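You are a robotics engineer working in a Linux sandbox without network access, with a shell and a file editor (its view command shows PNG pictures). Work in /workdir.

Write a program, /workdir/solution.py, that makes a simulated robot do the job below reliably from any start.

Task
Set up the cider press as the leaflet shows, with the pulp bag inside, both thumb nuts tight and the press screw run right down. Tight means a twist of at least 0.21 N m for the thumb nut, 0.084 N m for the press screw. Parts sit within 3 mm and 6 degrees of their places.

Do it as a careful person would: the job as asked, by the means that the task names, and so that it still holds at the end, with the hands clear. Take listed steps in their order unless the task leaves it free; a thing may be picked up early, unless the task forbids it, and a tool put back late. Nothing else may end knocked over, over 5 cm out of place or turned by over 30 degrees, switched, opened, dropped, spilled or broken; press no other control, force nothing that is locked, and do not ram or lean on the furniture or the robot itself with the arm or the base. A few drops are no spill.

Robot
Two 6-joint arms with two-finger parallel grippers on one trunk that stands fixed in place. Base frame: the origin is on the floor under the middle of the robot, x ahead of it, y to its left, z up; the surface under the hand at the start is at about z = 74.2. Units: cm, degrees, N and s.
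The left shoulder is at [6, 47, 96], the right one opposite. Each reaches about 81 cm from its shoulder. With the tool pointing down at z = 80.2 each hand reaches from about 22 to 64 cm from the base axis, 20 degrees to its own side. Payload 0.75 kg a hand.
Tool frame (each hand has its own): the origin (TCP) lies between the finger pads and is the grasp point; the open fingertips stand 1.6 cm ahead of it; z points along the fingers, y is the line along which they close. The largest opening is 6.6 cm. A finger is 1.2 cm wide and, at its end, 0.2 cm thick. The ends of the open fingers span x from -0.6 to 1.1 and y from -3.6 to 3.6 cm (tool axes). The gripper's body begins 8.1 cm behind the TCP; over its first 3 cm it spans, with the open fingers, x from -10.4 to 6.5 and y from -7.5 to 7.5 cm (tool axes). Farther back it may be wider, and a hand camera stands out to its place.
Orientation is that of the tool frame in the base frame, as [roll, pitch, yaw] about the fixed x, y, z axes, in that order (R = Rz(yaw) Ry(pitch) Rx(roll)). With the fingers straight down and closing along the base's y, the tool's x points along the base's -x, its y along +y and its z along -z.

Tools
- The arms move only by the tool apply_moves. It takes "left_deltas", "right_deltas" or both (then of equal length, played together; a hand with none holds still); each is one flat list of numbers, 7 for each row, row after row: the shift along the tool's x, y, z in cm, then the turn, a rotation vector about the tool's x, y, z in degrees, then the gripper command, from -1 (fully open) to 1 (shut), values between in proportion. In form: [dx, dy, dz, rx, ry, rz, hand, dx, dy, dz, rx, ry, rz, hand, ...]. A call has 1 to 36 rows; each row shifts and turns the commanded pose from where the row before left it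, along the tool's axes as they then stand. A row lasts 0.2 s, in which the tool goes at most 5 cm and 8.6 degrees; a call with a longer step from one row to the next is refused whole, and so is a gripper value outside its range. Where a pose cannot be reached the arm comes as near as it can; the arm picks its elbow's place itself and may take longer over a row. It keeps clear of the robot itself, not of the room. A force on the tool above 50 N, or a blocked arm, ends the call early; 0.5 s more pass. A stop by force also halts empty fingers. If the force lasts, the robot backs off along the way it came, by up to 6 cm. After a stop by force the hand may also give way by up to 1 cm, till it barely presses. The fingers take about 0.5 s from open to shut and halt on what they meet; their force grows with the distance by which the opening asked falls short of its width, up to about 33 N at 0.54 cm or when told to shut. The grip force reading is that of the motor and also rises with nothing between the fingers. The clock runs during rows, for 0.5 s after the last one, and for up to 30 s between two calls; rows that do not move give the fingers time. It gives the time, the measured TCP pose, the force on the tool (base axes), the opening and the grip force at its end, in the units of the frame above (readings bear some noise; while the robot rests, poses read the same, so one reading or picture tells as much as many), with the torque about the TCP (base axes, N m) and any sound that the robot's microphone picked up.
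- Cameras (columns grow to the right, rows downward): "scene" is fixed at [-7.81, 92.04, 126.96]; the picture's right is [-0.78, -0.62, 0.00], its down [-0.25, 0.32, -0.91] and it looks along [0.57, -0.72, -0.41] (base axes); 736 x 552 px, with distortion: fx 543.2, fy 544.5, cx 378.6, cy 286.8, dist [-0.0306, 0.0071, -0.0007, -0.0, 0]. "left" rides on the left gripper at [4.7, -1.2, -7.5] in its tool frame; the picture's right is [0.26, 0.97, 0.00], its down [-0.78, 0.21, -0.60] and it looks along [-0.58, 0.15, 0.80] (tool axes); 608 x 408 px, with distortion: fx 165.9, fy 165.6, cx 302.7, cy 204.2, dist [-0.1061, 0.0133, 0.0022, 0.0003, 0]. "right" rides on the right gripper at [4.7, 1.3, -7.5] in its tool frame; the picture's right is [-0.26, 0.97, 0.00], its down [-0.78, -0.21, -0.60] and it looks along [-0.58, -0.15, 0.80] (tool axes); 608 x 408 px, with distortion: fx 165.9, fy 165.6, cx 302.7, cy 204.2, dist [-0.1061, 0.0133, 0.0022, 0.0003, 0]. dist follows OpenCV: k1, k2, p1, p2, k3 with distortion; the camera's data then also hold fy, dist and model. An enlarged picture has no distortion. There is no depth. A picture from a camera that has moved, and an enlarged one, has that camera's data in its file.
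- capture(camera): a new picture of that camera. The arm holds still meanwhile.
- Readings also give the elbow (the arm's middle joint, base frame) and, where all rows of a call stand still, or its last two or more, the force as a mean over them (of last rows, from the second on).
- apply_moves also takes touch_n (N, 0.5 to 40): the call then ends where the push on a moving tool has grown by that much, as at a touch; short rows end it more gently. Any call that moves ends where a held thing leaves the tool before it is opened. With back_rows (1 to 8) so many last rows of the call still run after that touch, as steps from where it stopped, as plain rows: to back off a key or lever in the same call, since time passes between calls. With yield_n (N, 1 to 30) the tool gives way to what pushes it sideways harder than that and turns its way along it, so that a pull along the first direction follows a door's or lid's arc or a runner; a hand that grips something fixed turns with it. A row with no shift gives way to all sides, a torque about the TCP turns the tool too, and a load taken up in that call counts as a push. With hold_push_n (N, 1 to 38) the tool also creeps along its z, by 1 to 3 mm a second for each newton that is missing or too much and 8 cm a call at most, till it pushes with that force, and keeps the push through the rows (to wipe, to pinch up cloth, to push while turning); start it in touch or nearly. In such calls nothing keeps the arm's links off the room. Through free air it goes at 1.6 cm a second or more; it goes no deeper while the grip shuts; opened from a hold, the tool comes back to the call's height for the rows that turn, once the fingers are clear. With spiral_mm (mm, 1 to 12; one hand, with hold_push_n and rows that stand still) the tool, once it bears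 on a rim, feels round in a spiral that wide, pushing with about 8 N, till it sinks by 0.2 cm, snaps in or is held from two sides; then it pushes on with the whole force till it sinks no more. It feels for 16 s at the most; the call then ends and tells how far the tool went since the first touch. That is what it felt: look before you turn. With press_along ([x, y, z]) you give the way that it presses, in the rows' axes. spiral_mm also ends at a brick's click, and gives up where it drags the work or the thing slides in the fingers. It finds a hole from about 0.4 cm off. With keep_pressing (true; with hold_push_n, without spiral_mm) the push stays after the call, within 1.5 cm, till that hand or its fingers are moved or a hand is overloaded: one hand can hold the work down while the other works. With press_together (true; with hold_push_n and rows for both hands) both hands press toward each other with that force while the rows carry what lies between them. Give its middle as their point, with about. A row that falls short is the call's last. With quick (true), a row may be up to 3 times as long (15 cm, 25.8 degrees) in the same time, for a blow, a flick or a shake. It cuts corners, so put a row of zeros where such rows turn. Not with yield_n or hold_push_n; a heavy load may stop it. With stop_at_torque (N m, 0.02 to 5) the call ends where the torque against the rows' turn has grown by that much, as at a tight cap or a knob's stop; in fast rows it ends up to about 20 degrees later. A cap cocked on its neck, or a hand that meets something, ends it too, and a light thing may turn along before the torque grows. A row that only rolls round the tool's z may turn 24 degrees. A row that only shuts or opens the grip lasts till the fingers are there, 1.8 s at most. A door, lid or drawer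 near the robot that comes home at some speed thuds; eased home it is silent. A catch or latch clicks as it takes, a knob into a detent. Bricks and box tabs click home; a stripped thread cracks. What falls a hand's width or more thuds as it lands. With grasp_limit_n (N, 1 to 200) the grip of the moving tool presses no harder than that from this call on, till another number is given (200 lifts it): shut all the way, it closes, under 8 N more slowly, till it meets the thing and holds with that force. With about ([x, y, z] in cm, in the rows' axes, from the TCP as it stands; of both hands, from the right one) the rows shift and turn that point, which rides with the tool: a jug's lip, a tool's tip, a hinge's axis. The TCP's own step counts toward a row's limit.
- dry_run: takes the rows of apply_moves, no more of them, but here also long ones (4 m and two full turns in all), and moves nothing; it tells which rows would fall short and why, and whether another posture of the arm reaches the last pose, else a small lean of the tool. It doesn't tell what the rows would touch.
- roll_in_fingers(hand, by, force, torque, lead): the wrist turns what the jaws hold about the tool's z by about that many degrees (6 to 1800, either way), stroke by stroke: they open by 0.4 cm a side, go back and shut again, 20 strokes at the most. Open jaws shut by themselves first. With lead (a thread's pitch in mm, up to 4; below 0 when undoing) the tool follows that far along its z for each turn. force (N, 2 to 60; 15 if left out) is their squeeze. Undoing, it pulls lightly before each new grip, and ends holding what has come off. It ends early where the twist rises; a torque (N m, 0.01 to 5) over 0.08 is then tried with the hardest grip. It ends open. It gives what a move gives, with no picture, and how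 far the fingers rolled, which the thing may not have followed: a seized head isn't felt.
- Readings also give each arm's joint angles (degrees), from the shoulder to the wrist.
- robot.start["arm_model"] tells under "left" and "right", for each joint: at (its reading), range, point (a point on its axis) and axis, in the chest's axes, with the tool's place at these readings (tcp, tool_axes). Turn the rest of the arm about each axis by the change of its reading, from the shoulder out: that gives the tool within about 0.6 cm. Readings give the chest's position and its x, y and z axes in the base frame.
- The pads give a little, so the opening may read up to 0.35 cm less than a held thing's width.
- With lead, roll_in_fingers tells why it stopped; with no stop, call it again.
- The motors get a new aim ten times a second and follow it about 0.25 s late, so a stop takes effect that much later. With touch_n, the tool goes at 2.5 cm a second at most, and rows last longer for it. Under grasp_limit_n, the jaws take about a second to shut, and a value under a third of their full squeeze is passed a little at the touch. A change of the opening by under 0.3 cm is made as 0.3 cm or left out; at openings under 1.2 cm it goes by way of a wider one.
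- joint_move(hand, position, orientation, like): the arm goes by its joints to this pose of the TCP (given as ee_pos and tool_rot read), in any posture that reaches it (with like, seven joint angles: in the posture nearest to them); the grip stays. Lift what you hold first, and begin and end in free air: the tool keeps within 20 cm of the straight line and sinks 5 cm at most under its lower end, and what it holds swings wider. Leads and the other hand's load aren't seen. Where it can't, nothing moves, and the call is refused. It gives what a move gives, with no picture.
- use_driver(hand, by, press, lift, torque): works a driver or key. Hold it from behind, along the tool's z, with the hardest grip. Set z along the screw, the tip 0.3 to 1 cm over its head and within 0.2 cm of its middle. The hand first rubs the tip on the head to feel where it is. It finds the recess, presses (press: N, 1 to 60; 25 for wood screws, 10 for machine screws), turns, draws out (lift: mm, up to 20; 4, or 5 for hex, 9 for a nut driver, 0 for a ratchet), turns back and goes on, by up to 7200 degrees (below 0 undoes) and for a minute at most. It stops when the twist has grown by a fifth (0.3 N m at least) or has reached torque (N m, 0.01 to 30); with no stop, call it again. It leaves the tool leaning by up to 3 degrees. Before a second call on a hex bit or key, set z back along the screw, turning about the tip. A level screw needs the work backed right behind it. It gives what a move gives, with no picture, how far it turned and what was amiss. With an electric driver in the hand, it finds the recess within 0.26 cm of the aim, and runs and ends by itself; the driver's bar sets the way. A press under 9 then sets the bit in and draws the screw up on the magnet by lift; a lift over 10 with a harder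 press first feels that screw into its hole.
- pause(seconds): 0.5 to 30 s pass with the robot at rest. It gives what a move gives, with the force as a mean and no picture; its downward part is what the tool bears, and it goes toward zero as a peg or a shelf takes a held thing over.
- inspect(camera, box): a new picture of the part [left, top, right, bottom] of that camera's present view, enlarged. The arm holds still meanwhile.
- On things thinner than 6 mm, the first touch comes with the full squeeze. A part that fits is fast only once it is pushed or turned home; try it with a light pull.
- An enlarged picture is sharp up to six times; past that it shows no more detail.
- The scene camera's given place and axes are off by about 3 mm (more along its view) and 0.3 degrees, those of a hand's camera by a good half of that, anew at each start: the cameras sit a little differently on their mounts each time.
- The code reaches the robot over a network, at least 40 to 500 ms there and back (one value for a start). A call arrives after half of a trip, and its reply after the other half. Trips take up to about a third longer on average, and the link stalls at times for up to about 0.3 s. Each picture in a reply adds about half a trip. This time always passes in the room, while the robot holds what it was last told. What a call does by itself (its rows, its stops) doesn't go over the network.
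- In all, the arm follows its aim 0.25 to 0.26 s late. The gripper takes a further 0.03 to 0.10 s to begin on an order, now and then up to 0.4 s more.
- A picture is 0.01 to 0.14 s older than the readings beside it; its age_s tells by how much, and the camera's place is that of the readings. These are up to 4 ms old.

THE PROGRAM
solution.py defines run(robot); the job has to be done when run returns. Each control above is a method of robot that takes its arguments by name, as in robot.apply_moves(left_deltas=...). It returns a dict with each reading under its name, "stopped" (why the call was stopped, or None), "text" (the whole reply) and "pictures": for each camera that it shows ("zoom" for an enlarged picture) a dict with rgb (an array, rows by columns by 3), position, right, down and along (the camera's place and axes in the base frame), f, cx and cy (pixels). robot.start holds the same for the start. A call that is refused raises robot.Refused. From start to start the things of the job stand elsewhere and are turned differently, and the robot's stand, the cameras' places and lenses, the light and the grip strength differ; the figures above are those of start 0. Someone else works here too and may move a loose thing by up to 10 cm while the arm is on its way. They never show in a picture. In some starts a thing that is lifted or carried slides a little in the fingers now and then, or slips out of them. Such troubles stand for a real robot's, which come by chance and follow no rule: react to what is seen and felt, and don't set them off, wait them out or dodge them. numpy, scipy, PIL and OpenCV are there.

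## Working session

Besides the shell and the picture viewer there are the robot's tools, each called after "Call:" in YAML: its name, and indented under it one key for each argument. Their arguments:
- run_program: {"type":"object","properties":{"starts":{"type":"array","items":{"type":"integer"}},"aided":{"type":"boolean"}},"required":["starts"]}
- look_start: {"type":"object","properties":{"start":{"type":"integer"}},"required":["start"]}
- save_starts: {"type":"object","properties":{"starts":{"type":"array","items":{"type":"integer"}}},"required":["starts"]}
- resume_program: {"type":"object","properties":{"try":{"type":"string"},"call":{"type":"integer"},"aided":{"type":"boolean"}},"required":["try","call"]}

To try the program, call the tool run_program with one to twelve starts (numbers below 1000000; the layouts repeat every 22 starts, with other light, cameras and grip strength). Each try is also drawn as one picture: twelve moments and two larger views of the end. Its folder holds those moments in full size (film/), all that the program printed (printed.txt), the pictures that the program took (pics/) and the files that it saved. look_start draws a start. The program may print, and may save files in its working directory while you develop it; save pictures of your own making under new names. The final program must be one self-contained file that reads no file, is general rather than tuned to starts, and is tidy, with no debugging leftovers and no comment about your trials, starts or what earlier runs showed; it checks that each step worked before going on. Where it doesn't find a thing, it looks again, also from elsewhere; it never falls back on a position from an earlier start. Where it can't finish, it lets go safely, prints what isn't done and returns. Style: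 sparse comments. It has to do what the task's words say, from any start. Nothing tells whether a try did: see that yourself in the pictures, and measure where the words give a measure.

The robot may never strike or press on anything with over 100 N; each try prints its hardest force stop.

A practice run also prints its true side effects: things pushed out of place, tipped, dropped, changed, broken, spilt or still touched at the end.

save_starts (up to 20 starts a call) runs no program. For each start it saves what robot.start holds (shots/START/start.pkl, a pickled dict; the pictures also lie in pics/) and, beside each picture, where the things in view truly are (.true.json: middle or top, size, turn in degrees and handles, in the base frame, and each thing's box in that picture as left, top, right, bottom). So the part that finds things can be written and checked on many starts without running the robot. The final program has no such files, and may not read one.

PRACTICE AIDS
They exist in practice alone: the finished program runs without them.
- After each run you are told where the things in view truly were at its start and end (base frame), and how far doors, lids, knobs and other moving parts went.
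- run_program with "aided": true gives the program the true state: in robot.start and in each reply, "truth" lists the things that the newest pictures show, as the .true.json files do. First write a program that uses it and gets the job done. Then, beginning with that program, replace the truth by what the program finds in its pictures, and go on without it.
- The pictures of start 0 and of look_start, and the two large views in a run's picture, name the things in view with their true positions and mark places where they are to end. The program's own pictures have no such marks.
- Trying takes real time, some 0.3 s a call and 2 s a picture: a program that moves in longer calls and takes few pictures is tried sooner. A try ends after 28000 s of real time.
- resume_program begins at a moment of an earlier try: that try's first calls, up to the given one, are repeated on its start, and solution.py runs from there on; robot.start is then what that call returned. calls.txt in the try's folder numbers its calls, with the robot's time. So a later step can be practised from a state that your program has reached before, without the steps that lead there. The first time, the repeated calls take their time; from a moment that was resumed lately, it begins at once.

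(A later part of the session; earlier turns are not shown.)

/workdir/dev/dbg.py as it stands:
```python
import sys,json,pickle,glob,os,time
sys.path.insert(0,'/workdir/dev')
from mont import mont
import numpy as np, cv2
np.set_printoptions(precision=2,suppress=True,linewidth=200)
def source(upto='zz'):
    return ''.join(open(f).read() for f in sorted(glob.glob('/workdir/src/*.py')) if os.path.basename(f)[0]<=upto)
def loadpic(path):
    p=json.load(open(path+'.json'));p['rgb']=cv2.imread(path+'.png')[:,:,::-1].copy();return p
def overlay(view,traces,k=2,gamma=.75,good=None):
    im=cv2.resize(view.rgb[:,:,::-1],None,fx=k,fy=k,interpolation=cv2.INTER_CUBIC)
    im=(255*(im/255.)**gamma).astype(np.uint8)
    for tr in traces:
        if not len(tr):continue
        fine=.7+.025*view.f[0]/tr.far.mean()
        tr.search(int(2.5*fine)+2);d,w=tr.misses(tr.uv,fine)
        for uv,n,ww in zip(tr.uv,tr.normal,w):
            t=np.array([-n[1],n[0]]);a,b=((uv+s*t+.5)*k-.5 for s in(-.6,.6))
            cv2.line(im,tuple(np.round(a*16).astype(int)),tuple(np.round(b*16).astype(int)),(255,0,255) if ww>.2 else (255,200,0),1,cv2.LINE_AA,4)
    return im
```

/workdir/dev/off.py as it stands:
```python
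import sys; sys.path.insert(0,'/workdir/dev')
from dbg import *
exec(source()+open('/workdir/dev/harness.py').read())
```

```bash
cd /workdir && cat src/e_belief.py src/g_find.py
```

```text
# ---------------------------------------------------------------- what is known

def twists(R, p):
    """Twists about the origin for shifts along the columns of R and turns about them through p."""
    return np.block([[R, np.cross(p, R.T).T * RAD], [np.zeros((3, 3)), R]])


class Belief:
    """A Kalman filter over the arms' errors, the table's height, the kit's scale and the parts' poses."""

    def __init__(self, table):
        self.x, self.P = np.array([table, 1.0]), np.diag([0.8, 0.04]) ** 2
        self.parts, self.arms = [], []

    table = property(lambda self: self.x[0])
    scale = property(lambda self: self.x[1])
    known = property(lambda self: [part for part in self.parts if part.known and getattr(part.parent, "known", True)])

    def grow(self, sigma):
        slot = slice(len(self.x), len(self.x) + len(sigma))
        self.x, self.P = np.pad(self.x, (0, len(sigma))), np.pad(self.P, (0, len(sigma)))
        self.fade(slot, 0, sigma)
        return slot

    def fade(self, slot, keep, sigma):
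        self.x[slot] *= keep
        self.P[slot] *= keep
        self.P[:, slot] *= keep
        self.P[slot, slot] += np.diag(np.square(sigma)) * (1 - keep ** 2)

    def placed(self, arm):
        others = [other for other in self.arms if other is not arm]
        return ([(part.solids, part.pose(), self.scale) for part in self.known]
                + [(arm.jaws() + BODY[:1], arm.pose(), 1)] + [(other.jaws() + BODY, other.pose(), 1) for other in others])

    def trace(self, arm, view, parts):
        view.T = arm.camera()
        placed = self.placed(arm)
        traces = {part: Trace(view, placed, self.known.index(part)) for part in parts}
        return {part: trace for part, trace in traces.items() if len(trace) >= 8}

    def slopes(self, arm, part, trace):
        """The trace's pixels, their slopes in a shift, a turn and the scale, and those seven's in the state."""
        T = part.pose()
        P = at(T, trace.p * self.scale)
        uv, J = trace.view.slopes(P)
        middle = P.mean(0)
        spin = np.cross((P - middle)[:, None], J) * RAD
        growth = J @ (P - T[:3, 3])[:, :, None] / self.scale
        G = twists(np.eye(3), -middle) @ (part.twist() - arm.camera_twist())
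        return uv, np.concatenate([J, spin, growth], 2), np.r_[G, np.eye(1, len(self.x), 1)]

    def solve(self, prior, terms):
        G = np.concatenate([G for G, _, _ in terms])
        H = block_diag(*[H for _, H, _ in terms])
        b = np.concatenate([b for _, _, b in terms])
        gain = self.P @ G.T @ np.linalg.inv(np.eye(len(G)) + H @ G @ self.P @ G.T)
        self.x = prior + gain @ (b + H @ G @ (self.x - prior))
        return self.P - gain @ H @ G @ self.P

    def align(self, arm, traces, prior):
        """Shifts each part bodily onto its edges; gives the pixels that its points may still be off."""
        terms, left = [], 1.0
        for part, trace in traces.items():
            _, J, G = self.slopes(arm, part, trace)
            C, mean = G @ self.P @ G.T, J.mean(0)
            rest = np.sqrt(np.einsum("nij,jk,nik->", J - mean, C, J - mean) / len(J) / 2)
            found = trace.best_shift(mean @ C @ mean.T, int(np.clip(0.7 * rest, 1, 6)))
            terms.append((G, mean.T @ mean, mean.T @ found))
            left = max(left, rest)
        self.solve(prior, terms)
        return min(left, 8)

    def term(self, arm, part, trace, sigma):
        uv, J, G = self.slopes(arm, part, trace)
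        miss, merit = trace.misses(uv, sigma)
        A = np.einsum("ni,nij->nj", trace.normal, J)
        _, line, count = np.unique(trace.line, return_inverse=True, return_counts=True)
        noise = 0.3 ** 2 + (0.012 * trace.view.f[0] / trace.far) ** 2
        weight = merit / noise / (1 + count[line] / 4)
        H, b = A.T @ (A * weight[:, None]), A.T @ (miss * weight)
        sight = unit(at(part.pose(), trace.p.mean(0)) - trace.view.T[:3, 3])
        floor = block_diag(0.02 ** 2 * np.eye(3) + 0.12 ** 2 * np.outer(sight, sight), 0.25 ** 2 * np.eye(3), 0.002 ** 2)
        limit = np.linalg.inv(np.eye(7) + H @ floor)
        return G, limit @ H, limit @ b

    def observe(self, arm, view, parts, needed=0.4):
        """Fits the parts to the picture; gives for each the share of its edges that were found."""
        prior, shares = self.x.copy(), dict.fromkeys(parts, 0.0)
        traces = self.trace(arm, view, parts)
        if not traces:
            return shares
        fine = 0.7 + 0.025 * view.f[0] / min(trace.far.mean() for trace in traces.values())
        rough = max(self.align(arm, traces, prior), 1.5 * fine)
        for sigmas in ([rough] * 2 + [np.sqrt(rough * fine)] * 3, [1.3 * fine] * 2 + [fine] * 2):
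            traces = self.trace(arm, view, parts)
            for trace in traces.values():
                trace.search(int(2.5 * sigmas[0]) + 2)
            for sigma in sigmas if traces else ():
                view.T = arm.camera()
                P = self.solve(prior, [self.term(arm, part, trace, sigma) for part, trace in traces.items()])
        view.T = arm.camera()
        for part, trace in traces.items():
            shares[part] = trace.share(view.project(at(part.pose(), trace.p * self.scale)), fine)
        found = [part for part in traces if shares[part] >= needed]
        if found and len(found) == len(traces):
            self.P = (P + P.T) / 2
            return shares
        self.x = prior
        return {**shares, **self.observe(arm, view, found, needed)}

    def closeness(self, arm, view, part):
        """How exactly the part's outline lies on edges."""
        for trace in self.trace(arm, view, [part]).values():
            trace.search(6)
            return trace.misses(trace.uv, 1.2)[1].mean()
        return 0.0

    def best_fit(self, arm, view, parts, slot, guesses, enough=0.85):
        """Fits the parts from several changes to the slot, or to its last angle, and keeps the best fit of the first."""
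        x, P = self.x, self.P
        best = (0, dict.fromkeys(parts, 0.0), x, P)
        for guess in guesses:
            self.x, self.P = x.copy(), P.copy()
            self.x[slot][-np.size(guess):] += guess
            shares = self.observe(arm, view, parts)
            rating = shares[parts[0]] + 3 * self.closeness(arm, view, parts[0]) if shares[parts[0]] >= 0.4 else 0
            if rating > best[0] or not np.any(guess):
                best = (rating, shares, self.x, self.P)
            if best[1][parts[0]] > enough:
                break
        _, shares, self.x, self.P = best
        return shares


class Part:
    """A thing whose pose is held against its parent: a hand, another part or, for None, the table."""

    def __init__(self, belief, name, solids, level=0.0, period=0, two_ended=False, heavy=False):
        self.belief, self.name, self.solids = belief, name, solids
        self.level, self.period, self.two_ended, self.heavy = level, period, two_ended, heavy
        self.points = cloud(solids)
        self.slot = belief.grow(np.zeros(6))
        self.parent, self.start, self.known = None, np.eye(4), False
        belief.parts.append(self)

    def put(self, parent, T, sigma):
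        self.parent, self.start, self.known = parent, T, True
        self.belief.fade(self.slot, 0, np.zeros(6))
        self.doubt(sigma)

    def doubt(self, sigma):
        """Widens the pose's spread; in a hand, the part turns about the fingers."""
        A = twists(np.eye(3), -self.start[:3, 3] * (self.parent in self.belief.arms))
        self.belief.P[self.slot, self.slot] += A @ np.diag(np.square(sigma)) @ A.T

    def rests(self):
        return [self.sized(rest) for rest in RESTS.get(self.name, [np.eye(4)])]

    def resting(self, T):
        return any(np.allclose(T[2], rest[2], atol=0.01) for rest in self.rests())

    def likes(self, step=0):
        """Turns that leave the part looking the same, or turns about its axis by this step."""
        ends = [np.eye(4)] + [self.sized(lying(180, height=self.level))] * self.two_ended
        return [end @ frame(rz(a)) for end in ends for a in range(0, 360, step or self.period or 20)]

    def relabel(self, like):
        self.start = self.local() @ like
        self.belief.x[self.slot] = 0

    def local(self):
        return nudge(self.start, self.belief.x[self.slot])

    def ground(self):
        return shift(z=self.belief.table) if self.parent is None else self.parent.pose()

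    def pose(self):
        return self.ground() @ self.local()

    def twist(self):
        if self.parent is None:
            J = np.zeros((6, len(self.belief.x)))
            J[2, 0] = 1
        else:
            J = self.parent.twist()
        J[:, self.slot] = twists(self.ground()[:3, :3], self.pose()[:3, 3])
        return J

    def sized(self, T):
        return frame(T[:3, :3], T[:3, 3] * self.belief.scale)

    def point(self, x=0.0, y=0.0, z=0.0):
        return at(self.pose(), np.array([x, y, z]) * self.belief.scale)

    def body(self, T=None):
        return at(self.pose() if T is None else T, self.points * self.belief.scale)

    def distance(self, P, T=None):
        local = at(inv(self.pose() if T is None else T), P) / self.belief.scale
        box = np.maximum(local - self.points.max(0), self.points.min(0) - local).max(1)
        near = local[box < 5]
        return self.belief.scale * (min(solid.distance(near).min() for solid in self.solids) if len(near) else box.min())


# ---------------------------------------------------------------- finding things

# Mean and spread of log brightness, log red/green and log green/blue, against the table's colour.
COLOURS = {NOTHING: ([-0.1, 0, 0], [0.3, 0.025, 0.05]), DARK: ([-1.4, -0.38, 0.13], [0.6, 0.13, 0.1]),
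           RED: ([-0.75, 0.65, 0.05], [0.4, 0.2, 0.2]), WOOD: ([-0.7, 0.19, 0.3], [0.4, 0.08, 0.13]),
           CLOTH: ([-0.3, 0.05, 0.2], [0.25, 0.05, 0.1]), RACK: ([-1.4, 0.21, 0.14], [0.5, 0.08, 0.13]),
           BRASS: ([-0.5, 0.19, 0.85], [0.45, 0.12, 0.35]), STEEL: ([-0.25, -0.06, -0.09], [0.45, 0.05, 0.07]),
           UNKNOWN: ([-1, 0, 0], [1.2, 0.3, 0.3])}
BENCH = np.array([[18.0, -60.0], [82.0, 68.0]])
CHART = np.mgrid[0:100, -70:80, 0:1][..., 0].transpose(1, 2, 0)


def cells(P):
    """Where points lie on a chart of the table, 1 cm a cell."""
    return tuple(np.moveaxis(np.clip(np.round(P[..., :2]).astype(int) + [0, 70], 0, [99, 149]), -1, 0))


class Sight:
    """A view with what fills it: the open table, known things or the hands."""

    def __init__(self, arm, view):
        self.view, self.table, self.q, self.placed = view, arm.belief.table, arm.q, []
        grid = np.mgrid[2:view.size[1]:5, 2:view.size[0]:5][::-1].transpose(1, 2, 0)
        uv = grid.reshape(-1, 2)
        self.rays, self.open = view.rays(uv), np.ones(grid.shape[:2], np.float32)
        self.cover(arm.belief.placed(arm))
        ground = view.on_level(uv, self.table)[:, :2]
        bare = (self.open.ravel() > 0) & np.all((ground > BENCH[0] + 8) & (ground < BENCH[1] - 8), 1)
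        self.soft = cv2.blur(view.rgb, (3, 3))
        rgb = self.soft[uv[:, 1], uv[:, 0]][bare if bare.sum() > 50 else slice(None)] + 4.0
        rgb = rgb[rgb.sum(1) >= 0.7 * np.percentile(rgb.sum(1), 80)]
        burnt, self.white = rgb.max(1) > 254, np.median(rgb, 0)
        if 20 < (~burnt).sum() < burnt.sum():
            self.white = unit(np.median(rgb[~burnt], 0)) * norm(self.white) * (0.85 + 0.3 * burnt.mean())

    def cover(self, placed):
        self.placed += placed
        self.open *= first_hit(placed, self.view.T[:3, 3], self.rays)[2].reshape(self.open.shape) < 0

    def open_at(self, P, uv):
        ahead = (P - self.view.T[:3, 3]) @ self.view.T[:3, 2] > 8
        return ahead & (self.view.sample(self.open, (uv - 2) / 5) > 0.99)

    def table_votes(self, P):
        """1 where these points look like the bare table, -1 where they don't, 0 where they aren't seen."""
        uv = self.view.project(P)
        light = self.view.sample(self.soft, uv).sum(-1) > 0.55 * self.white.sum()
        return self.open_at(P, uv) * np.where(light, 1, -1)

    def evidence(self, uv):
        """For each material, how likely it is that these pixels show it."""
        r, g, b = np.moveaxis(np.log((self.view.sample(self.soft, uv) + 4.0) / self.white), -1, 0)
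        colour = np.stack([(r + g + b) / 3, r - g, g - b], -1).astype(np.float32)
        odds = {material: (1 + (((colour - np.float32(mean)) / np.float32(spread)) ** 2).sum(-1) / 6) ** -4.5 / np.prod(spread)
                for material, (mean, spread) in COLOURS.items()}
        total = sum(odds.values())
        return {material: np.float32(o / total) for material, o in odds.items()}

    def odds(self, materials):
        """Half-size maps of how far the known things are and, from -1 to 1, of each material against theirs."""
        uv = np.mgrid[0:self.view.size[1]:2, 0:self.view.size[0]:2][::-1].transpose(1, 2, 0)
        far, known, _ = (a.reshape(uv.shape[:2]) for a in first_hit(self.placed, self.view.T[:3, 3], self.view.rays(uv)))
        evidence = self.evidence(uv)
        rival = evidence[UNKNOWN] + sum(e * (known == m) for m, e in evidence.items())
        return np.float32(np.dstack([np.minimum(far, 200)] + [(evidence[m] - rival) / (evidence[m] + rival) for m in materials]))

    def likeness(self, arm, parts):
        """How well the colours agree with the parts standing where they are believed to."""
        uv = self.view.project(np.concatenate([part.body() for part in parts]))
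        uv = uv[self.view.inside(uv)]
        if len(uv) < 10:
            return 0.0
        _, material, owner = first_hit(arm.belief.placed(arm), self.view.T[:3, 3], self.view.rays(uv))
        evidence, own = self.evidence(uv), np.isin(owner, [arm.belief.known.index(part) for part in parts])
        hits = [evidence[m][own & (material == m)] for m in set(material[own]) & set(COLOURS) - {UNKNOWN}]
        return float(np.concatenate(hits).mean()) if hits else 0.0

    def candidates(self, part, zone, count=3):
        """The best poses for the part, by its outline and colours in the picture redrawn from above."""
        scale = part.belief.scale
        z, density = self.table + part.level * scale, 3.0
        rest = part.rests()[0]
        size = np.linalg.norm(part.body(rest)[:, :2], axis=1).max() + 1.5
        xs, ys = (np.arange(zone[0][k] - size, zone[1][k] + size, 1 / density) for k in (0, 1))
        P = np.stack([*np.meshgrid(xs, ys), np.full((len(ys), len(xs)), z)], -1)
        uv = self.view.project(P)
        clear = np.float32(self.open_at(P, uv))
        chart = View(dict(rgb=self.view.sample(self.view.rgb, uv), f=400 * density, cx=len(xs) // 2, cy=len(ys) // 2,
                          right=[1, 0, 0], down=[0, 1, 0], along=UP, position=[0, 0, -400]))
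        evidence = {m: e * clear for m, e in self.evidence(uv).items()}
        clear = cv2.erode(clear, np.ones((3, 3)))
        edges, faces = self.template(part, rest, size)
        reach = int(size * density) + 1
        best, best_yaw = np.zeros((2, len(ys) - 2 * reach, len(xs) - 2 * reach), np.float32)
        for yaw in np.arange(0, (part.period or 1) if rest[2, 2] > 0.9 else 360, min(90 / size, 10)):
            R = rz(yaw)[:2, :2]
            marks = [(p, chart.edge_map(round((way + yaw) / 22.5), sign, 1, clear), 1 / len(edges)) for p, way, sign in edges]
            score = np.zeros_like(best)
            for p, image, weight in marks + [(p, evidence[material], weight) for p, material, weight in faces]:
                u, v = np.round(R @ p * density).astype(int) + reach
                score += np.float32(weight) * image[v:v + best.shape[0], u:u + best.shape[1]]
            best_yaw[score > best], best = yaw, np.maximum(score, best)
        found = []
        for _ in range(count):
            _, score, _, (u, v) = cv2.minMaxLoc(best)
            found.append((score, frame(rz(best_yaw[v, u]), [xs[u + reach], ys[v + reach], 0]) @ rest))
            cv2.circle(best, (u, v), int(0.6 * size * density), 0, -1)
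        return found

    @staticmethod
    def template(part, rest, size):
        """Edges (place, direction, sign) and faces (place, material, weight) of the part seen from above."""
        scale = part.belief.scale
        placed, eye = [(part.solids, rest, scale)], np.array([0, 0, 400.0])
        above = View(dict(rgb=np.zeros((300, 300, 3), np.uint8), f=3200, cx=150, cy=150,
                          right=[1, 0, 0], down=[0, -1, 0], along=-UP, position=eye))
        trace = Trace(above, placed, 0, 3)
        P = at(rest, trace.p * scale)
        level = np.flatnonzero(np.abs(P[:, 2] - part.level * scale) < 1.5)
        edges = [(P[i, :2], -heading(trace.normal[i]), int(trace.sign[i])) for i in level[::len(level) // 60 + 1]]
        P = np.random.default_rng(0).uniform(-size, size, (3000, 3)) * [1, 1, 0]
        P = P[np.linalg.norm(P, axis=1) < size]
        far, material, owner = first_hit(placed, eye, (P - eye) / 400)
        on = np.flatnonzero(np.isin(material, list(COLOURS)) & (np.abs(400 - far - part.level * scale) < 3.5))[:60]
        away = np.linalg.norm(P[:, None] - P[owner >= 0][:400], axis=2).min(1)
        around = np.flatnonzero((owner < 0) & (away > 0.8) & (away < 2.2))[:30]
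        main = np.bincount(material[on]).argmax()
        return edges, ([(P[i, :2], material[i], 1 / len(on)) for i in on]
                       + [(P[i, :2], main, -0.7 / len(around)) for i in around])


class Silhouettes:
    """Rates poses of a part over the table by how much of its colours it covers in these sights."""

    def __init__(self, part, sights):
        materials = list(dict.fromkeys(solid.material for solid in part.solids))
        points, self.normals, kinds = skin(part.solids, 130)
        self.part, self.middle, self.random = part, part.body(np.eye(4)).mean(0), np.random.default_rng(0)
        self.points, kinds = points * part.belief.scale - self.middle, np.equal.outer(kinds, materials)
        self.weights = 4 * kinds / (kinds.sum(0) + 1) ** 0.5 / (kinds.sum(0) ** 0.5).sum()
        self.maps = [(sight, sight.odds(materials)) for sight in sights]

    @staticmethod
    def odds(sight, maps, P):
        P = P + sight.table * UP
        seen = View.sample(maps, sight.view.project(P) / 2)
        return np.where(seen[..., :1] > np.linalg.norm(P - sight.view.T[:3, 3], axis=-1, keepdims=True), seen[..., 1:], -0.1)

    def scores(self, R, p):
        P, N, covered = self.points @ R.transpose(0, 2, 1) + p[:, None], self.normals @ R.transpose(0, 2, 1), 0
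        for sight, maps in self.maps:
            back = sight.view.T[:3, 3] - sight.table * UP - P
            facing = np.maximum((N * back).sum(-1), 0) / np.linalg.norm(back, axis=-1)
            covered += (facing * (self.odds(sight, maps, P) * self.weights).sum(-1)).sum(1) / len(self.maps)
        low = P[..., 2].min(1)
        return covered + 0.5 * np.minimum(low + 0.3, 0) - 0.005 * low

    def score(self, T):
        return self.scores(T[None, :3, :3], at(T, [self.middle]))[0]

    def likely_poses(self, seeds, rest, leaning):
        """The two unlike poses that rate best: resting thus on the table, or leaning from that on anything."""
        part, random, free = self.part, self.random, np.array([1, 1, leaning, leaning, leaning, 1])
        R = (Rotation.from_rotvec(random.normal(0, 0.5 * leaning, (4000, 3)))
             * Rotation.from_rotvec(random.uniform(0, 2 * np.pi, (4000, 1)) * UP)).as_matrix() @ rest[:3, :3]
        p = random.choice(seeds, 4000) - np.einsum("nij,nj->ni", R, random.choice(self.points[self.weights[:, 0] > 0], 4000))
        if not leaning:
            p[:, 2] = at(rest, self.middle)[2]
        best = self.scores(R, p)
        for size, kept in zip(*np.geomspace((1.2, 300), (0.12, 30), 50 + 80 * leaning).T):
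            order = np.argsort(-best)[:int(kept)]
            R, p, best = R[order], p[order], best[order]
            d = random.normal(0, size, (len(p), 6)) * free * (random.random((len(p), 6)) < 0.6)
            turned, shifted = Rotation.from_rotvec(0.3 * d[:, 3:]).as_matrix() @ R, p + d[:, :3]
            new = self.scores(turned, shifted)
            R[new > best], p[new > best], best = turned[new > best], shifted[new > best], np.maximum(new, best)
        found = []
        for k in np.argsort(-best):
            T = frame(R[k], p[k] - R[k] @ self.middle)
            if len(found) < 2 and all(max(part.distance([P], E) for P in part.body(T)[::3]) > 0.4 for _, E in found):
                found.append((best[k], T))
        return found

    def guesses(self, top, zone, height, step):
        """Poses in a zone of the table's top for a part that may have fallen; the likeliest first."""
        P = np.stack(np.meshgrid(*(np.arange(*ends, step) for ends in (*zone.T, (0.3, height))), indexing="ij"), -1)
        haze = sum(self.odds(sight, maps, P)[..., 0] for sight, maps in self.maps)
        haze[cv2.dilate(top, np.ones((5, 5)))[cells(P)] == 0] = -np.inf
        seeds = P.reshape(-1, 3)[np.argsort(haze, None)[-1500:]]
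        found = sorted((c for how in product(self.part.rests(), (0, 1)) for c in self.likely_poses(seeds, *how)), key=lambda c: -c[0])
        log("guesses", [round(float(s), 2) for s, _ in found])
        return [T for score, T in found if score > max(0.6 * found[0][0], 0)]
```

```bash
cd /workdir && cat tmp/v4.py; echo ------; cat tmp/v3.py; echo -----; cat dev/harness.py
```

```text
import pickle,numpy as np,cv2,sys
D=sorted(pickle.load(open('/workdir/tmp/sl0.pkl','rb'))+pickle.load(open('/workdir/tmp/sl1.pkl','rb')),key=lambda d:d[0])
rate=eval('lambda sh,cl,f,lk,n,a,b,uv:'+sys.argv[1])
ims=[]
for i,rgb,R in D:
    R.sort(key=lambda r:-rate(*r));b=R[0]
    o=next(r for r in R if np.median(np.linalg.norm(r[7]-b[7],axis=1))>25)
    print(i,'%.2f'%(rate(*b)-rate(*o)),'| %.2f %.2f f %.2f l %.2f n %d a %d %d'%b[:7],'| %.2f %.2f f %.2f l %.2f n %d a %d %d'%o[:7])
    im=rgb[...,::-1].copy();cv2.putText(im,str(i),(4,40),0,1.5,(0,0,255),3)
    for uv in np.clip(b[7],-999,999): cv2.circle(im,tuple(int(v) for v in uv),2,(0,255,0),-1)
    ims.append(cv2.resize(im,(250,168),interpolation=cv2.INTER_AREA))
ims+=[ims[0]*0]*(-len(ims)%7)
cv2.imwrite('/workdir/tmp/a.png',np.vstack([np.hstack(ims[i:i+7]) for i in range(0,len(ims),7)]))
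------
exec(open('/workdir/dev/off.py').read())
import glob,re
log=lambda *a:None
Belief.observe=_obs
OUT=[];i=-1
for lf in sorted(glob.glob('/workdir/runs/02[789]_*/log.txt')+glob.glob('/workdir/runs/032_*/log.txt')):
    for l in open(lf):
        m=re.match(r'#(\d+) t\d+ slid (\w+) ([\d.]+) ([\d.]+)',l)
        if not m or m[2]!='screw': continue
        f=sorted(glob.glob(lf[:-7]+'ob/%04d_*.pkl'%int(m[1])))
        if not f: continue
        i+=1
        if i%2!=int(sys.argv[1]):continue
        belief,arm,view,parts,a,k=load(f[0]);part=parts[0];holder=part.parent;T=part.start
        x,P=belief.x,belief.P;pivot=shift(z=1.05);t0=time.time()
        view.T=arm.camera();part.known=False;sight=Sight(arm,view);haze=Silhouettes(part,[sight]);part.known=True
        c=at(inv(T),pivot[:3,3]);axis=T[:3,0 if abs(c[0])>1.5 else 2] if part.name=='screw' else np.eye(3)[0]
        A=list(product(about(144,8),about(32,16)))
        poses=[pivot@frame(turn([0,a,0])@turn(b*axis))@inv(pivot)@T for a,b in A]
        fill=lambda E:haze.score(shift(z=-belief.table)@holder.pose()@E)
        R=[]
        for k in range(len(A)):
            belief.x,belief.P=x.copy(),P.copy();part.put(holder,poses[k],[.4,.15,.4,5,5,5])
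            sh=belief.observe(arm,view,parts)[part];view.T=arm.camera()
            R.append((sh,belief.closeness(arm,view,part),fill(part.local()),sight.likeness(arm,[part]),len(belief.trace(arm,view,[part]).get(part,())),*A[k],view.project(part.body())))
        OUT.append((i,view.rgb,R))
pickle.dump(OUT,open('/workdir/tmp/sl%s.pkl'%sys.argv[1],'wb'))
-----


# ================================================================ DEV HARNESS
import sys, os, pickle, time, io
sys.path.insert(0, '/workdir/dev')
import dbg
cv2.setNumThreads(1)
np.set_printoptions(precision=2, suppress=True, linewidth=200)
class _P(pickle.Pickler):
    def persistent_id(s, o):
        if isinstance(o, type) and globals().get(o.__name__) is o and o.__module__ == View.__module__: return ('c', o.__name__)
        if isinstance(o, Rec) or getattr(o, 'is_robot', False) is True: return ('r', '')
class _U(pickle.Unpickler):
    robot = None
    def persistent_load(s, p): return globals()[p[1]] if p[0] == 'c' else s.robot
def dump(o, path):
    with open(path, 'wb') as f: _P(f).dump(o)
def load(path, robot=None):
    u = _U(open(path, 'rb')); u.robot = robot; return u.load()
_vi = View.__init__
def _vinit(s, picture): _vi(s, picture); s.pic = picture
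def _vset(s, st): _vinit(s, st[0]); s.__dict__.update(st[1])
View.__init__ = _vinit; View.__setstate__ = _vset
View.__getstate__ = lambda s: (s.pic, {k: v for k, v in s.__dict__.items() if k not in ('pic', 'rgb', 'smooth', 'gx', 'gy', 'maps')})
class Rec:
    n = 0; t = 0; truth = None; stage = ''
    def __init__(s, robot): s.r = robot; s.start = robot.start; s.Refused = robot.Refused; s.log = open('replies.txt', 'w'); s.t0 = time.time()
    def __getattr__(s, name):
        def f(**k):
            Rec.n += 1
            try: r = getattr(s.r, name)(**k)
            except s.Refused as e: print('REFUSED', Rec.n, name, e); raise
            Rec.t = r.get('time', Rec.t); Rec.truth = r.get('truth', Rec.truth); Rec.last = r
            notes = [l for l in r['text'].split('\n') if l and not l.startswith(('stops so far', 'time', 'left_', 'right_', 'chest', 'left joints', 'right joints', 'truth', 'picture', 'Picture'))] if name not in ('capture', 'inspect') else []
            if notes: log('  !', name, ' | '.join(notes)[:400])
            return r
        return f
_logf = None
def log(*a):
    global _logf
    if _logf is None: _logf = open('log.txt', 'w') if os.getcwd().startswith('/workdir/runs') else sys.stdout
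    if a[0] == 'tight way': a = (*a, why2(sys._getframe(1).f_locals))
    if a[0] == 'MISHAP':
        import traceback
        a = ('MISHAP', repr(a[1]), '>'.join('%s:%d' % (x.name, x.lineno) for x in traceback.extract_tb(a[1].__traceback__)[1:]), why(a[1]))
        if SAVE: dump(sys._getframe(1).f_locals['self'], 'mh_%04d.pkl' % Rec.n)
    print('#%d t%.0f' % (Rec.n, Rec.t), *a, file=_logf, flush=True)
_obs = Belief.observe; _depth = [0]; SAVE = os.getcwd().startswith('/workdir/runs'); _k = [0]
def _observe(s, arm, view, parts, *a, **k):
    if _depth[0] or not parts: return _obs(s, arm, view, parts, *a, **k)
    _k[0] += 1; tag = 'ob/%04d_%03d' % (Rec.n, _k[0])
    if SAVE: os.makedirs('ob', exist_ok=True); dump((s, arm, view, parts, a, k), tag + '.pkl')
    pre = {p: inv(arm.pose()) @ p.pose() for p in parts}; R = arm.pose()[:3, :3]
    _depth[0] += 1
    try: r = _obs(s, arm, view, parts, *a, **k)
    finally: _depth[0] -= 1
    def d(p):
        g = gap(pre[p], inv(arm.pose()) @ p.pose()); return np.r_[R @ g[:3], R @ g[3:]]
    log('  ob', _k[0], arm.side[0], 'f%d' % view.f[0], *['%s %.2f %s%s' % (p.name, r[p], d(p), terr(p)) for p in parts])
    if SAVE:
        im = dbg.overlay(view, s.trace(arm, view, parts).values(), 1.5)
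        cv2.putText(im, ' '.join('%s %.2f' % (p.name, r[p]) for p in parts), (4, 18), 0, .6, (0, 0, 255), 2); cv2.imwrite(tag + '.jpg', im)
    return r
Belief.observe = _observe
_fol = Arm.follow; MOVES = []
def _follow(s, path, free=True, **o):
    q0, c0, w0 = s.q.copy(), s.command.copy(), s.way.copy()
    plan = DROPS.get(Rec.stage)
    if plan and s.load() and s.grip == 1 and free and norm(gap(s.pose(), s.pose(path[-1]))[:3]) > 2.9:
        plan[0] -= 1
        if plan[0] <= 0:
            _fol(s, path[:max(1, int(len(path) * (1 + plan.pop(0))))]); part = s.load()[0]
            log('INJECT', part.name, part.body().mean(0) - s.belief.table * UP)
            s.fingers(min(s.held + 2, 6.6)); s.fingers(0); return 'still held'
    r = _fol(s, path, free, **o)
    e = gap(s.pose(path[-1]), s.pose())
    log('mv', s.side[0], len(path), s.pose()[:3, 3], 'err', e[:3], 'dq', path[-1] - q0, 'qerr', s.q - path[-1], 'F', s.force.round(0), r or '')
    if SAVE:
        with open('moves.pkl', 'ab') as f: pickle.dump(dict(side=s.side, q0=q0, c0=c0, w0=w0, path=np.array(path), q=s.q, way=s.way, play=s.play, free=free, F=s.force), f)
    return r
Arm.follow = _follow
def terr(p):
    P = np.concatenate([at(s.T, s.points) for s in p.solids]); c = p.point(*(P.min(0) + P.max(0)) / 2); ts = tru(p.name)
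    if not ts: return ''
    t = min(ts, key=lambda t: norm(t[0] - c)); m = t[0]
    if p.name == 'base': m = m + 0.79 * p.belief.scale * bearing(t[1] + 90)
    return ' TE%s tilt %s/%.0f' % (c - m, t[2], angle(p.pose()[:3, 2], UP)) if norm(m - c) < 12 else ''
def tru(name):
    return [(np.array(t['centre']), t['yaw'], t['tilt']) for t in Rec.truth or [] if name in t['name']]
NAMES = ['cal', 'kit', 'tow'] + ['s%d' % k for k in range(10)] + ['hoop', 'bag', 'plate', 'beam', 'nut0', 'nut1', 'screw', 'end']
SKIP, LAST, DROPS = (), 'end', {}
def _identify(s, arm, part, sights, middle, hints=(), _g=Bench.identify):
    if SAVE: dump((s, arm, part, sights, middle, hints, Rec.truth), 'id_%04d_%s.pkl' % (Rec.n, part.name))
    r = _g(s, arm, part, sights, middle, hints); log('found', part.name, part.known and terr(part)); return r
Bench.identify = _identify
def _survey(s, _g=Bench.survey):
    r = _g(s)
    if SAVE: dump((s, r, Rec.truth), 'sv_%04d.pkl' % Rec.n)
    return r
Bench.survey = _survey
def _trial(s, arm, part, T, sights, _t=Bench.trial):
    _depth[0] += 1
    try: r = _t(s, arm, part, T, sights)
    finally: _depth[0] -= 1
    log('     trial', terr(part)); return r
Bench.trial = _trial
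def run(robot):
    fresh = robot.start['time'] < 0.01; robot = Rec(robot); first = 0
    if fresh: J = Job(robot)
    else:
        f, *rest = open('/workdir/dev/resume.txt').read().split(); J = load(f, robot); J.__class__ = Job
        _, n, stage = os.path.basename(f)[:-4].split('_'); Rec.n = int(n)
        first = NAMES.index(rest[0]) if rest else NAMES.index(stage) + 1
        if 'PATCH' in globals(): PATCH(J)
    for name, step in list(zip(NAMES, J.steps()))[first:NAMES.index(LAST) + 1]:
        if name in SKIP: continue
        Rec.stage = name
        ok = J.persist(*step[1:], **({'tries': TRIES} if 'TRIES' in globals() else {}))
        log('STAGE', name, ok, 'cpu %.0f' % time.process_time()); dump(J, 'cp_%04d_%s.pkl' % (Rec.n, name if ok else 'fail'))
        if not ok:
            print('FAILED', name)
            if not DROPS or name in NAMES[:3] or not J.persist(J.free_hands, tries=1): break
def why(e):
    tb = e.__traceback__
    while tb.tb_next: tb = tb.tb_next
    L = tb.tb_frame.f_locals
    return why2(L) if tb.tb_frame.f_code.co_name == 'travel' else ''
def why2(L):
    J, arm = L['self'], L['arm']
    def who(T):
        P = at(T, arm.shape()); c = min([(t.distance(P), getattr(t, 'name', 'arm')) for t in J.belief.parts + [J.other(arm)] if getattr(t, 'known', 1) and getattr(t, 'parent', 0) is not arm], key=lambda c: c[0])
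        return '%s %s %.1f/%.1f room %.0f' % (T[:3, 3].round(0), c[1], c[0], J.clearance(arm, T), arm.spare(T))
    s = 'best %.1f\n start %s %s\n end %s %s' % (L['best'][0], who(L['ends'][0][0]), arm.q.round(0), who(L['T']), arm.joints_for(L['T']).round(0))
    if L['best'][1]: s += '\n mid ' + who(min(map(arm.pose, L['best'][1]), key=lambda T: J.clearance(arm, T))) + ' minroom %.0f' % min(map(arm.room, L['best'][1]))
    return s.replace('\n', ';')
```

```bash
cd /workdir && cat src/f_arm.py
```

```text
# ---------------------------------------------------------------- arms

class Arm:
    """Joints, as read: waist, shoulder, elbow, forearm, wrist, roll. Poses are true ones, as far as known."""

    OFFSETS = [1.0, 0.7, 0.8, 2.5, 2.5, 5.0]
    FLEX = [0.04, 0.08, 0.08, 0.12, 0.16, 0.2]
    MOUNT = [0.17] * 3 + [0.2] * 3
    FOOT = [0.35] * 3 + [0.4, 0.4, 0]
    PLAY = np.array([0.2, 0.75, 0.45, 0.15, 0.25, 0.18])
    SAG = np.array([0, -0.45, 0.05, 0, 0, 0])
    GIVE = np.array([0.6, 0.12, 0.24, 0.6, 0.47, 0])

    def __init__(self, robot, belief, side):
        self.robot, self.belief, self.side = robot, belief, side
        model = robot.start["arm_model"][side]
        self.limits = np.delete(model["range"], 2, 0) + np.outer([2, 0, 2, 2, 2, 2], [1, -1])
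        shoulder, elbow, wrist = (np.array(model["point"][k]) for k in (1, 3, 5))
        self.shoulder = shoulder + robot.start["chest position"]
        self.links = norm(elbow - shoulder), norm(wrist - elbow), norm(model["tcp"] - wrist)
        self.bend = model["at"][3] - angle(elbow - shoulder, wrist - elbow)
        self.offsets, self.flex, self.mount, self.foot = map(belief.grow, (self.OFFSETS, self.FLEX, self.MOUNT, self.FOOT))
        self.play = self.PLAY
        self.read(robot.start)
        self.command, self.way, self.grip, self.held = self.q + self.SAG, np.zeros(6), -1.0, 0.0
        self.wide = View(robot.start["pictures"][side])
        self.lens = inv(self.fk(self.q)) @ self.wide.T
        self.senses = np.sign((np.delete(model["axis"], 2, 0) * self.chain(self.q)[2]).sum(1))
        belief.arms.append(self)

    def chain(self, q):
        upper = rz(q[0]) @ turn([0, q[1] + self.bend, 0])
        fore = upper @ turn([0, q[2] - self.bend, 0]) @ rz(q[3])
        R = fore @ turn([0, q[4], 0]) @ rz(q[5])
        elbow = self.shoulder + self.links[0] * upper[:, 2]
        wrist = elbow + self.links[1] * fore[:, 2]
        return (frame(R, wrist + self.links[2] * R[:, 2]), np.array([self.shoulder] * 2 + [elbow] + [wrist] * 3),
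                np.array([UP, upper[:, 1], upper[:, 1], fore[:, 2], fore[:, 1], R[:, 2]]))

    def fk(self, q):
        return self.chain(q)[0]

    def ik(self, T, flipped):
        a, b, c = self.links
        w = T[:3, 3] - c * T[:3, 2] - self.shoulder
        fold = np.arccos(np.clip((w @ w - a * a - b * b) / (2 * a * b), -1, 1))
        lean = angle(w, UP) - np.arctan2(b * np.sin(fold), a + b * np.cos(fold)) / RAD
        R = (rz(heading(w)) @ turn([0, lean + fold / RAD, 0])).T @ T[:3, :3]
        sign = -1 if flipped else 1
        return np.array([heading(w), lean - self.bend, fold / RAD + self.bend,
                         heading(sign * R[:, 2]), sign * angle(R[:, 2], UP), heading(sign * R[2] * [-1, 1, 0])])

    def error(self):
        return self.belief.x[self.offsets] + self.belief.x[self.flex]

    def seat(self):
        return nudge(shift(*self.shoulder), self.belief.x[self.foot]) @ shift(*-self.shoulder)

    def joints_for(self, T, like=None):
        """Joint angles in the posture of like, as far as the joints go, or else in the posture that leaves more room."""
        def solution(flipped):
            return wrap(self.ik(inv(self.seat()) @ T, flipped) - self.error())

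        if like is not None:
            return np.clip(like + wrap(solution(like[4] < 0) - like), *(self.limits + [0.5, -0.5]).T)
        return max(map(solution, (False, True)), key=lambda q: min(self.room(q) - 10 * (q[4] < 0), 20) + 6 * (q[4] * self.q[4] > 0))

    def room(self, q, wrist=12):
        """Degrees to spare before a joint's end, the straight elbow or the straight wrist."""
        return min((q - self.limits[:, 0]).min(), (self.limits[:, 1] - q).min(), q[2] - self.bend - 16, abs(q[4]) - wrist)

    def pose(self, q=None):
        return self.seat() @ self.fk((self.q if q is None else q) + self.error())

    def twist(self):
        _, points, hinges = self.chain(self.q + self.error())
        J = np.zeros((6, len(self.belief.x)))
        J[:, self.offsets] = J[:, self.flex] = np.c_[np.cross(points, hinges) * RAD, hinges].T
        J[:, self.foot] = twists(np.eye(3), self.shoulder)
        return J

    def camera(self):
        return self.pose() @ nudge(self.lens, self.belief.x[self.mount])

    def camera_twist(self):
        J = self.twist()
        J[:, self.mount] = twists(self.pose()[:3, :3], self.camera()[:3, 3])
        return J

    def read(self, reply):
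        side = self.side
        R = Rotation.from_euler("xyz", reply[side + "_tool_rot"], degrees=True).as_matrix()
        self.q = self.ik(frame(R, reply[side + "_ee_pos"]), reply[side + "_joint angles"][5] < 0)
        self.opening, self.force = reply[side + "_opening"], np.array(reply[side + "_wrist_force"])
        self.torque = -float(R[:, 2] @ reply[side + "_moment"])

    def call(self, control, **arguments):
        before = self.q
        reply = getattr(self.robot, control)(**arguments)
        for arm in self.belief.arms:
            arm.read(reply)
        self.belief.fade(self.flex, 0.99 * np.exp(-norm(self.q - before) / 60), self.FLEX)
        if reply["stopped"] or "out of reach" in reply["text"]:
            reply["stopped"] = reply["stopped"] or "out of reach"
            self.lose_command()
        for arm in self.belief.arms:
            for part in arm.load():
                if arm.grip > 0.99 and arm.opening < 0.6 * arm.held:
                    part.put(None, shift(z=-self.belief.table) @ part.pose(), np.zeros(6))
                    part.known = False
                    raise Dropped(f"the {part.name} slipped from the {arm.side} hand")
        return reply

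    def picture(self, points=None, margin=0.0):
        """A picture, enlarged around the points if there are any."""
        if points is None:
            shot = self.robot.capture(camera=self.side)["pictures"][self.side]
        else:
            self.wide.T = self.camera()
            uv, size = self.wide.project(points), self.wide.size
            low, high = np.clip(uv.min(0) - margin, 0, size), np.clip(uv.max(0) + margin, 0, size)
            half = size / 2 * np.clip(((high - low) / size).max(), 0.17, 1)
            middle = np.clip((low + high) / 2, half, size - half)
            box = [int(v) for v in np.r_[middle - half, middle + half]]
            shot = self.robot.inspect(camera=self.side, box=box)["pictures"]["zoom"]
        view = View(shot)
        self.q = self.ik(view.T @ inv(self.lens), self.q[4] < 0)
        view.T = self.camera()
        return view

    def rows(self, command):
        A, B = self.fk(self.command), self.fk(command)
        step = inv(A) @ B
        n = int(max(norm(step[:3, 3]) / 4.8, norm(turn_of(step[:3, :3])) / 8.3)) + 1
        if n > 1:
            return [v for c in np.linspace(self.command, command, n + 1)[1:] for v in self.rows(c)]
        self.command = command
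        return [float(v) for v in (*step[:3, 3], *turn_of(step[:3, :3]), self.grip)]

    def follow(self, path, free=True, **options):
        """Runs through joint angles, each command leading by the joint's friction."""
        for k in range(1, len(path)):
            if path[k][4] * path[0][4] < 0:
                return self.follow(path[:k]) or self.flip(path[k]) or self.follow(path[k:])
        rows, held, first = [], self.q.copy(), self.way.copy()
        for q in path:
            moves = np.abs(q - held) > np.where((q - held) * self.way > 0, 0, 0.06)
            way = np.where(moves, np.sign(q - held), self.way)
            turns = way != self.way
            if (self.play * turns).max() > 0.3 and norm(q - held) < 2:
                rows += self.rows(np.where(turns, held + self.SAG + 0.8 * way * self.play, self.command))
            self.way, held = way, np.where(moves, q, held)
            rows += self.rows(np.where(moves, q + self.SAG + way * self.play, self.command))
        start, reply = self.q, None
        for k in range(0, len(rows), 7 * 36):
            reply = self.call("apply_moves", **{self.side + "_deltas": rows[k:k + 7 * 36]}, **options)
            if reply["stopped"]:
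                return reply["stopped"]
        if free:
            travel = np.abs(self.q - start)
            over = np.clip((self.q - held) * self.way, -0.3, 0.3) * (first * self.way < 0) * (travel < 8)
            self.play = np.clip(self.play - 0.05 * over, 0.6 * self.PLAY, 1.7 * self.PLAY)
            lead = np.clip(self.command - self.q - self.SAG, -self.play, self.play)
            lead = np.where((self.q - start) * self.way > 0.3, self.way * self.play, lead)
            self.command = self.command + np.minimum(0.6 + travel / 20, 1) * (self.q + self.SAG + lead - self.command)
        return None

    def flip(self, q):
        """Bends the wrist the other way; rows cannot lead it through its straight position."""
        T, self.command = self.fk(q + self.SAG), q + self.SAG
        return self.call("joint_move", hand=self.side, position=T[:3, 3].tolist(), like=np.insert(q * self.senses, 2, 0).tolist(),
                         orientation=Rotation.from_matrix(T[:3, :3]).as_euler("xyz", degrees=True).tolist())["stopped"]

    def lose_command(self):
        self.command, self.way = self.q + self.SAG, np.zeros(6)

    def eased(self, length):
        """Shares of a way that takes this many rows at full speed, with a soft start and end."""
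        length *= 1 + 1.5 * any(part.heavy for part in self.load())
        n = int(np.ceil(length + min(2.5 * np.sqrt(length), 2.5)))
        speed = np.minimum(np.minimum(np.arange(1, n + 1) / 2, np.arange(n, 0, -1) / 3.5), 1)
        return np.cumsum(speed) / speed.sum()

    def line(self, T, speed=3.0, start=None):
        start = self.q if start is None else start
        A = self.pose(start)
        d = gap(A, T)
        return [self.joints_for(nudge(A, t * d), start) for t in self.eased(max(norm(d[:3]), norm(d[3:]) / 2, 1e-3) / speed)]

    def arc(self, q, start=None):
        start = self.q if start is None else start
        if start[4] * q[4] < 0:
            a, b = (start + np.clip((abs(start[4]) + side) / abs(q[4] - start[4]), 0, 1) * (q - start) for side in (-9, 9))
            return self.arc(a, start) + [b] + self.arc(q, b)
        poses = [self.fk(start + t * (q - start)) for t in np.linspace(0, 1, 6)]
        steps = np.array([gap(A, B) for A, B in zip(poses, poses[1:])])
        length = 5 * max(np.linalg.norm(steps[:, :3], axis=1).max() / 4, np.linalg.norm(steps[:, 3:], axis=1).max() / 7.5)
        return [start + t * (q - start) for t in self.eased(max(length, 1e-3))]

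    def glide(self, T, speed=3.0, **options):
        path = self.line(T, speed)
        if np.abs(np.diff([self.q] + path, axis=0)).max() > 60:
            raise Trouble(f"the {self.side} wrist cannot follow")
        return self.follow(path, **options)

    def pulling(self, T, force):
        """The joint angles to ask for so that the hand stands at T while it exerts this force."""
        q = self.joints_for(T)
        tool, points, hinges = self.chain(q)
        return q + self.GIVE * (np.cross(tool[:3, 3] - points, force) * hinges).sum(1) / 100

    def off(self, T):
        d = gap(self.pose(), T)
        return norm(d[:3]) + 0.1 * norm(d[3:])

    def fingers(self, opening, squeeze=200):
        self.grip = float(np.clip(1 - opening / 3.3, -1, 1))
        self.call("apply_moves", **{self.side + "_deltas": [0] * 6 + [self.grip]}, grasp_limit_n=squeeze)

    def roll(self, to, step=23.5, **options):
        """Turns the last joint alone; tells whether it was stopped."""
        by = to - self.command[5]
        n = int(abs(by) / step) + 1
        self.command, self.way[5] = np.r_[self.command[:5], to], np.sign(by)
        rows = [0, 0, 0, 0, 0, float(by / n), self.grip] * n
        return bool(self.call("apply_moves", **{self.side + "_deltas": rows}, **options)["stopped"])

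    def spare(self, T):
        return self.room(self.joints_for(T))

    def strain(self, T):
        """A cost for holding a heavy load with the wrist far out."""
        return 0.4 * max(norm(flat(at(T, [0, 0, -self.links[2]]) - self.shoulder)) - 34, 0)

    def stretch(self, point):
        """Centimetres to spare with the hand straight down at this point."""
        return 0.962 * sum(self.links[:2]) - norm(point + self.links[2] * UP - self.shoulder)

    def within(self, T):
        """The pose, drawn toward the shoulder as far as it takes to reach it."""
        inward = unit(flat(self.shoulder - T[:3, 3]))
        for _ in range(25):
            if self.joints_for(T)[2] - self.bend > 20:
                break
            T = moved(T, inward)
        return T

    def aimed(self, point, tilt, swerve=0.0, roll=0.0):
        """The hand's axes for pointing down at a point, tilted away from the shoulder."""
        return rz(heading(point - self.shoulder) + swerve) @ turn([0, 180 - tilt, 0]) @ rz(swerve + roll)

    def lookout(self, point, distance, tilt=0.0, swerve=0.0, roll=0.0):
        """A pose within reach from which the camera sees the point along the fingers."""
        for more in range(0, 50, 5):
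            R = self.aimed(point, tilt + more, swerve, roll)
            T = frame(R, point - distance * R[:, 2] - R @ self.lens[:3, 3])
            if self.spare(T) > 5:
                break
        return self.within(T)

    def load(self):
        return [part for part in self.belief.known if part.parent is self]

    def jaws(self):
        return finger_solids(self.opening + 0.14 * (self.grip > 0.99))

    def shape(self, opening=None):
        """Points of the hand and, unless an opening is given, of what it holds; in its own frame."""
        spread = [0, (self.opening if opening is None else opening) / 2, 0]
        return np.concatenate([FINGER_CLOUD + spread, (FINGER_CLOUD + spread) * [1, -1, 1], BODY_CLOUD]
                              + [part.body(part.local()) for part in self.load() if opening is None])

    def forearm(self, T):
        """Points of the forearm, with the wrist's motor on its side, for the hand at T."""
        _, points, hinges = self.chain(self.joints_for(T) + self.error())
        return points[3] + FOREARM_CLOUD @ [np.cross(hinges[4], hinges[3]), hinges[4], hinges[3]]

    def distance(self, P):
        T, points, hinges = self.chain(self.q + self.error())
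        P = at(inv(self.seat()), P)
        along = np.clip((P - points[2]) @ hinges[3], 0, self.links[1])
        forearm = np.linalg.norm(P - points[2] - along[:, None] * hinges[3], axis=1).min() - 4
        local = at(inv(T), P)
        return min(forearm, *(solid.distance(local).min() for solid in self.jaws() + BODY))
```

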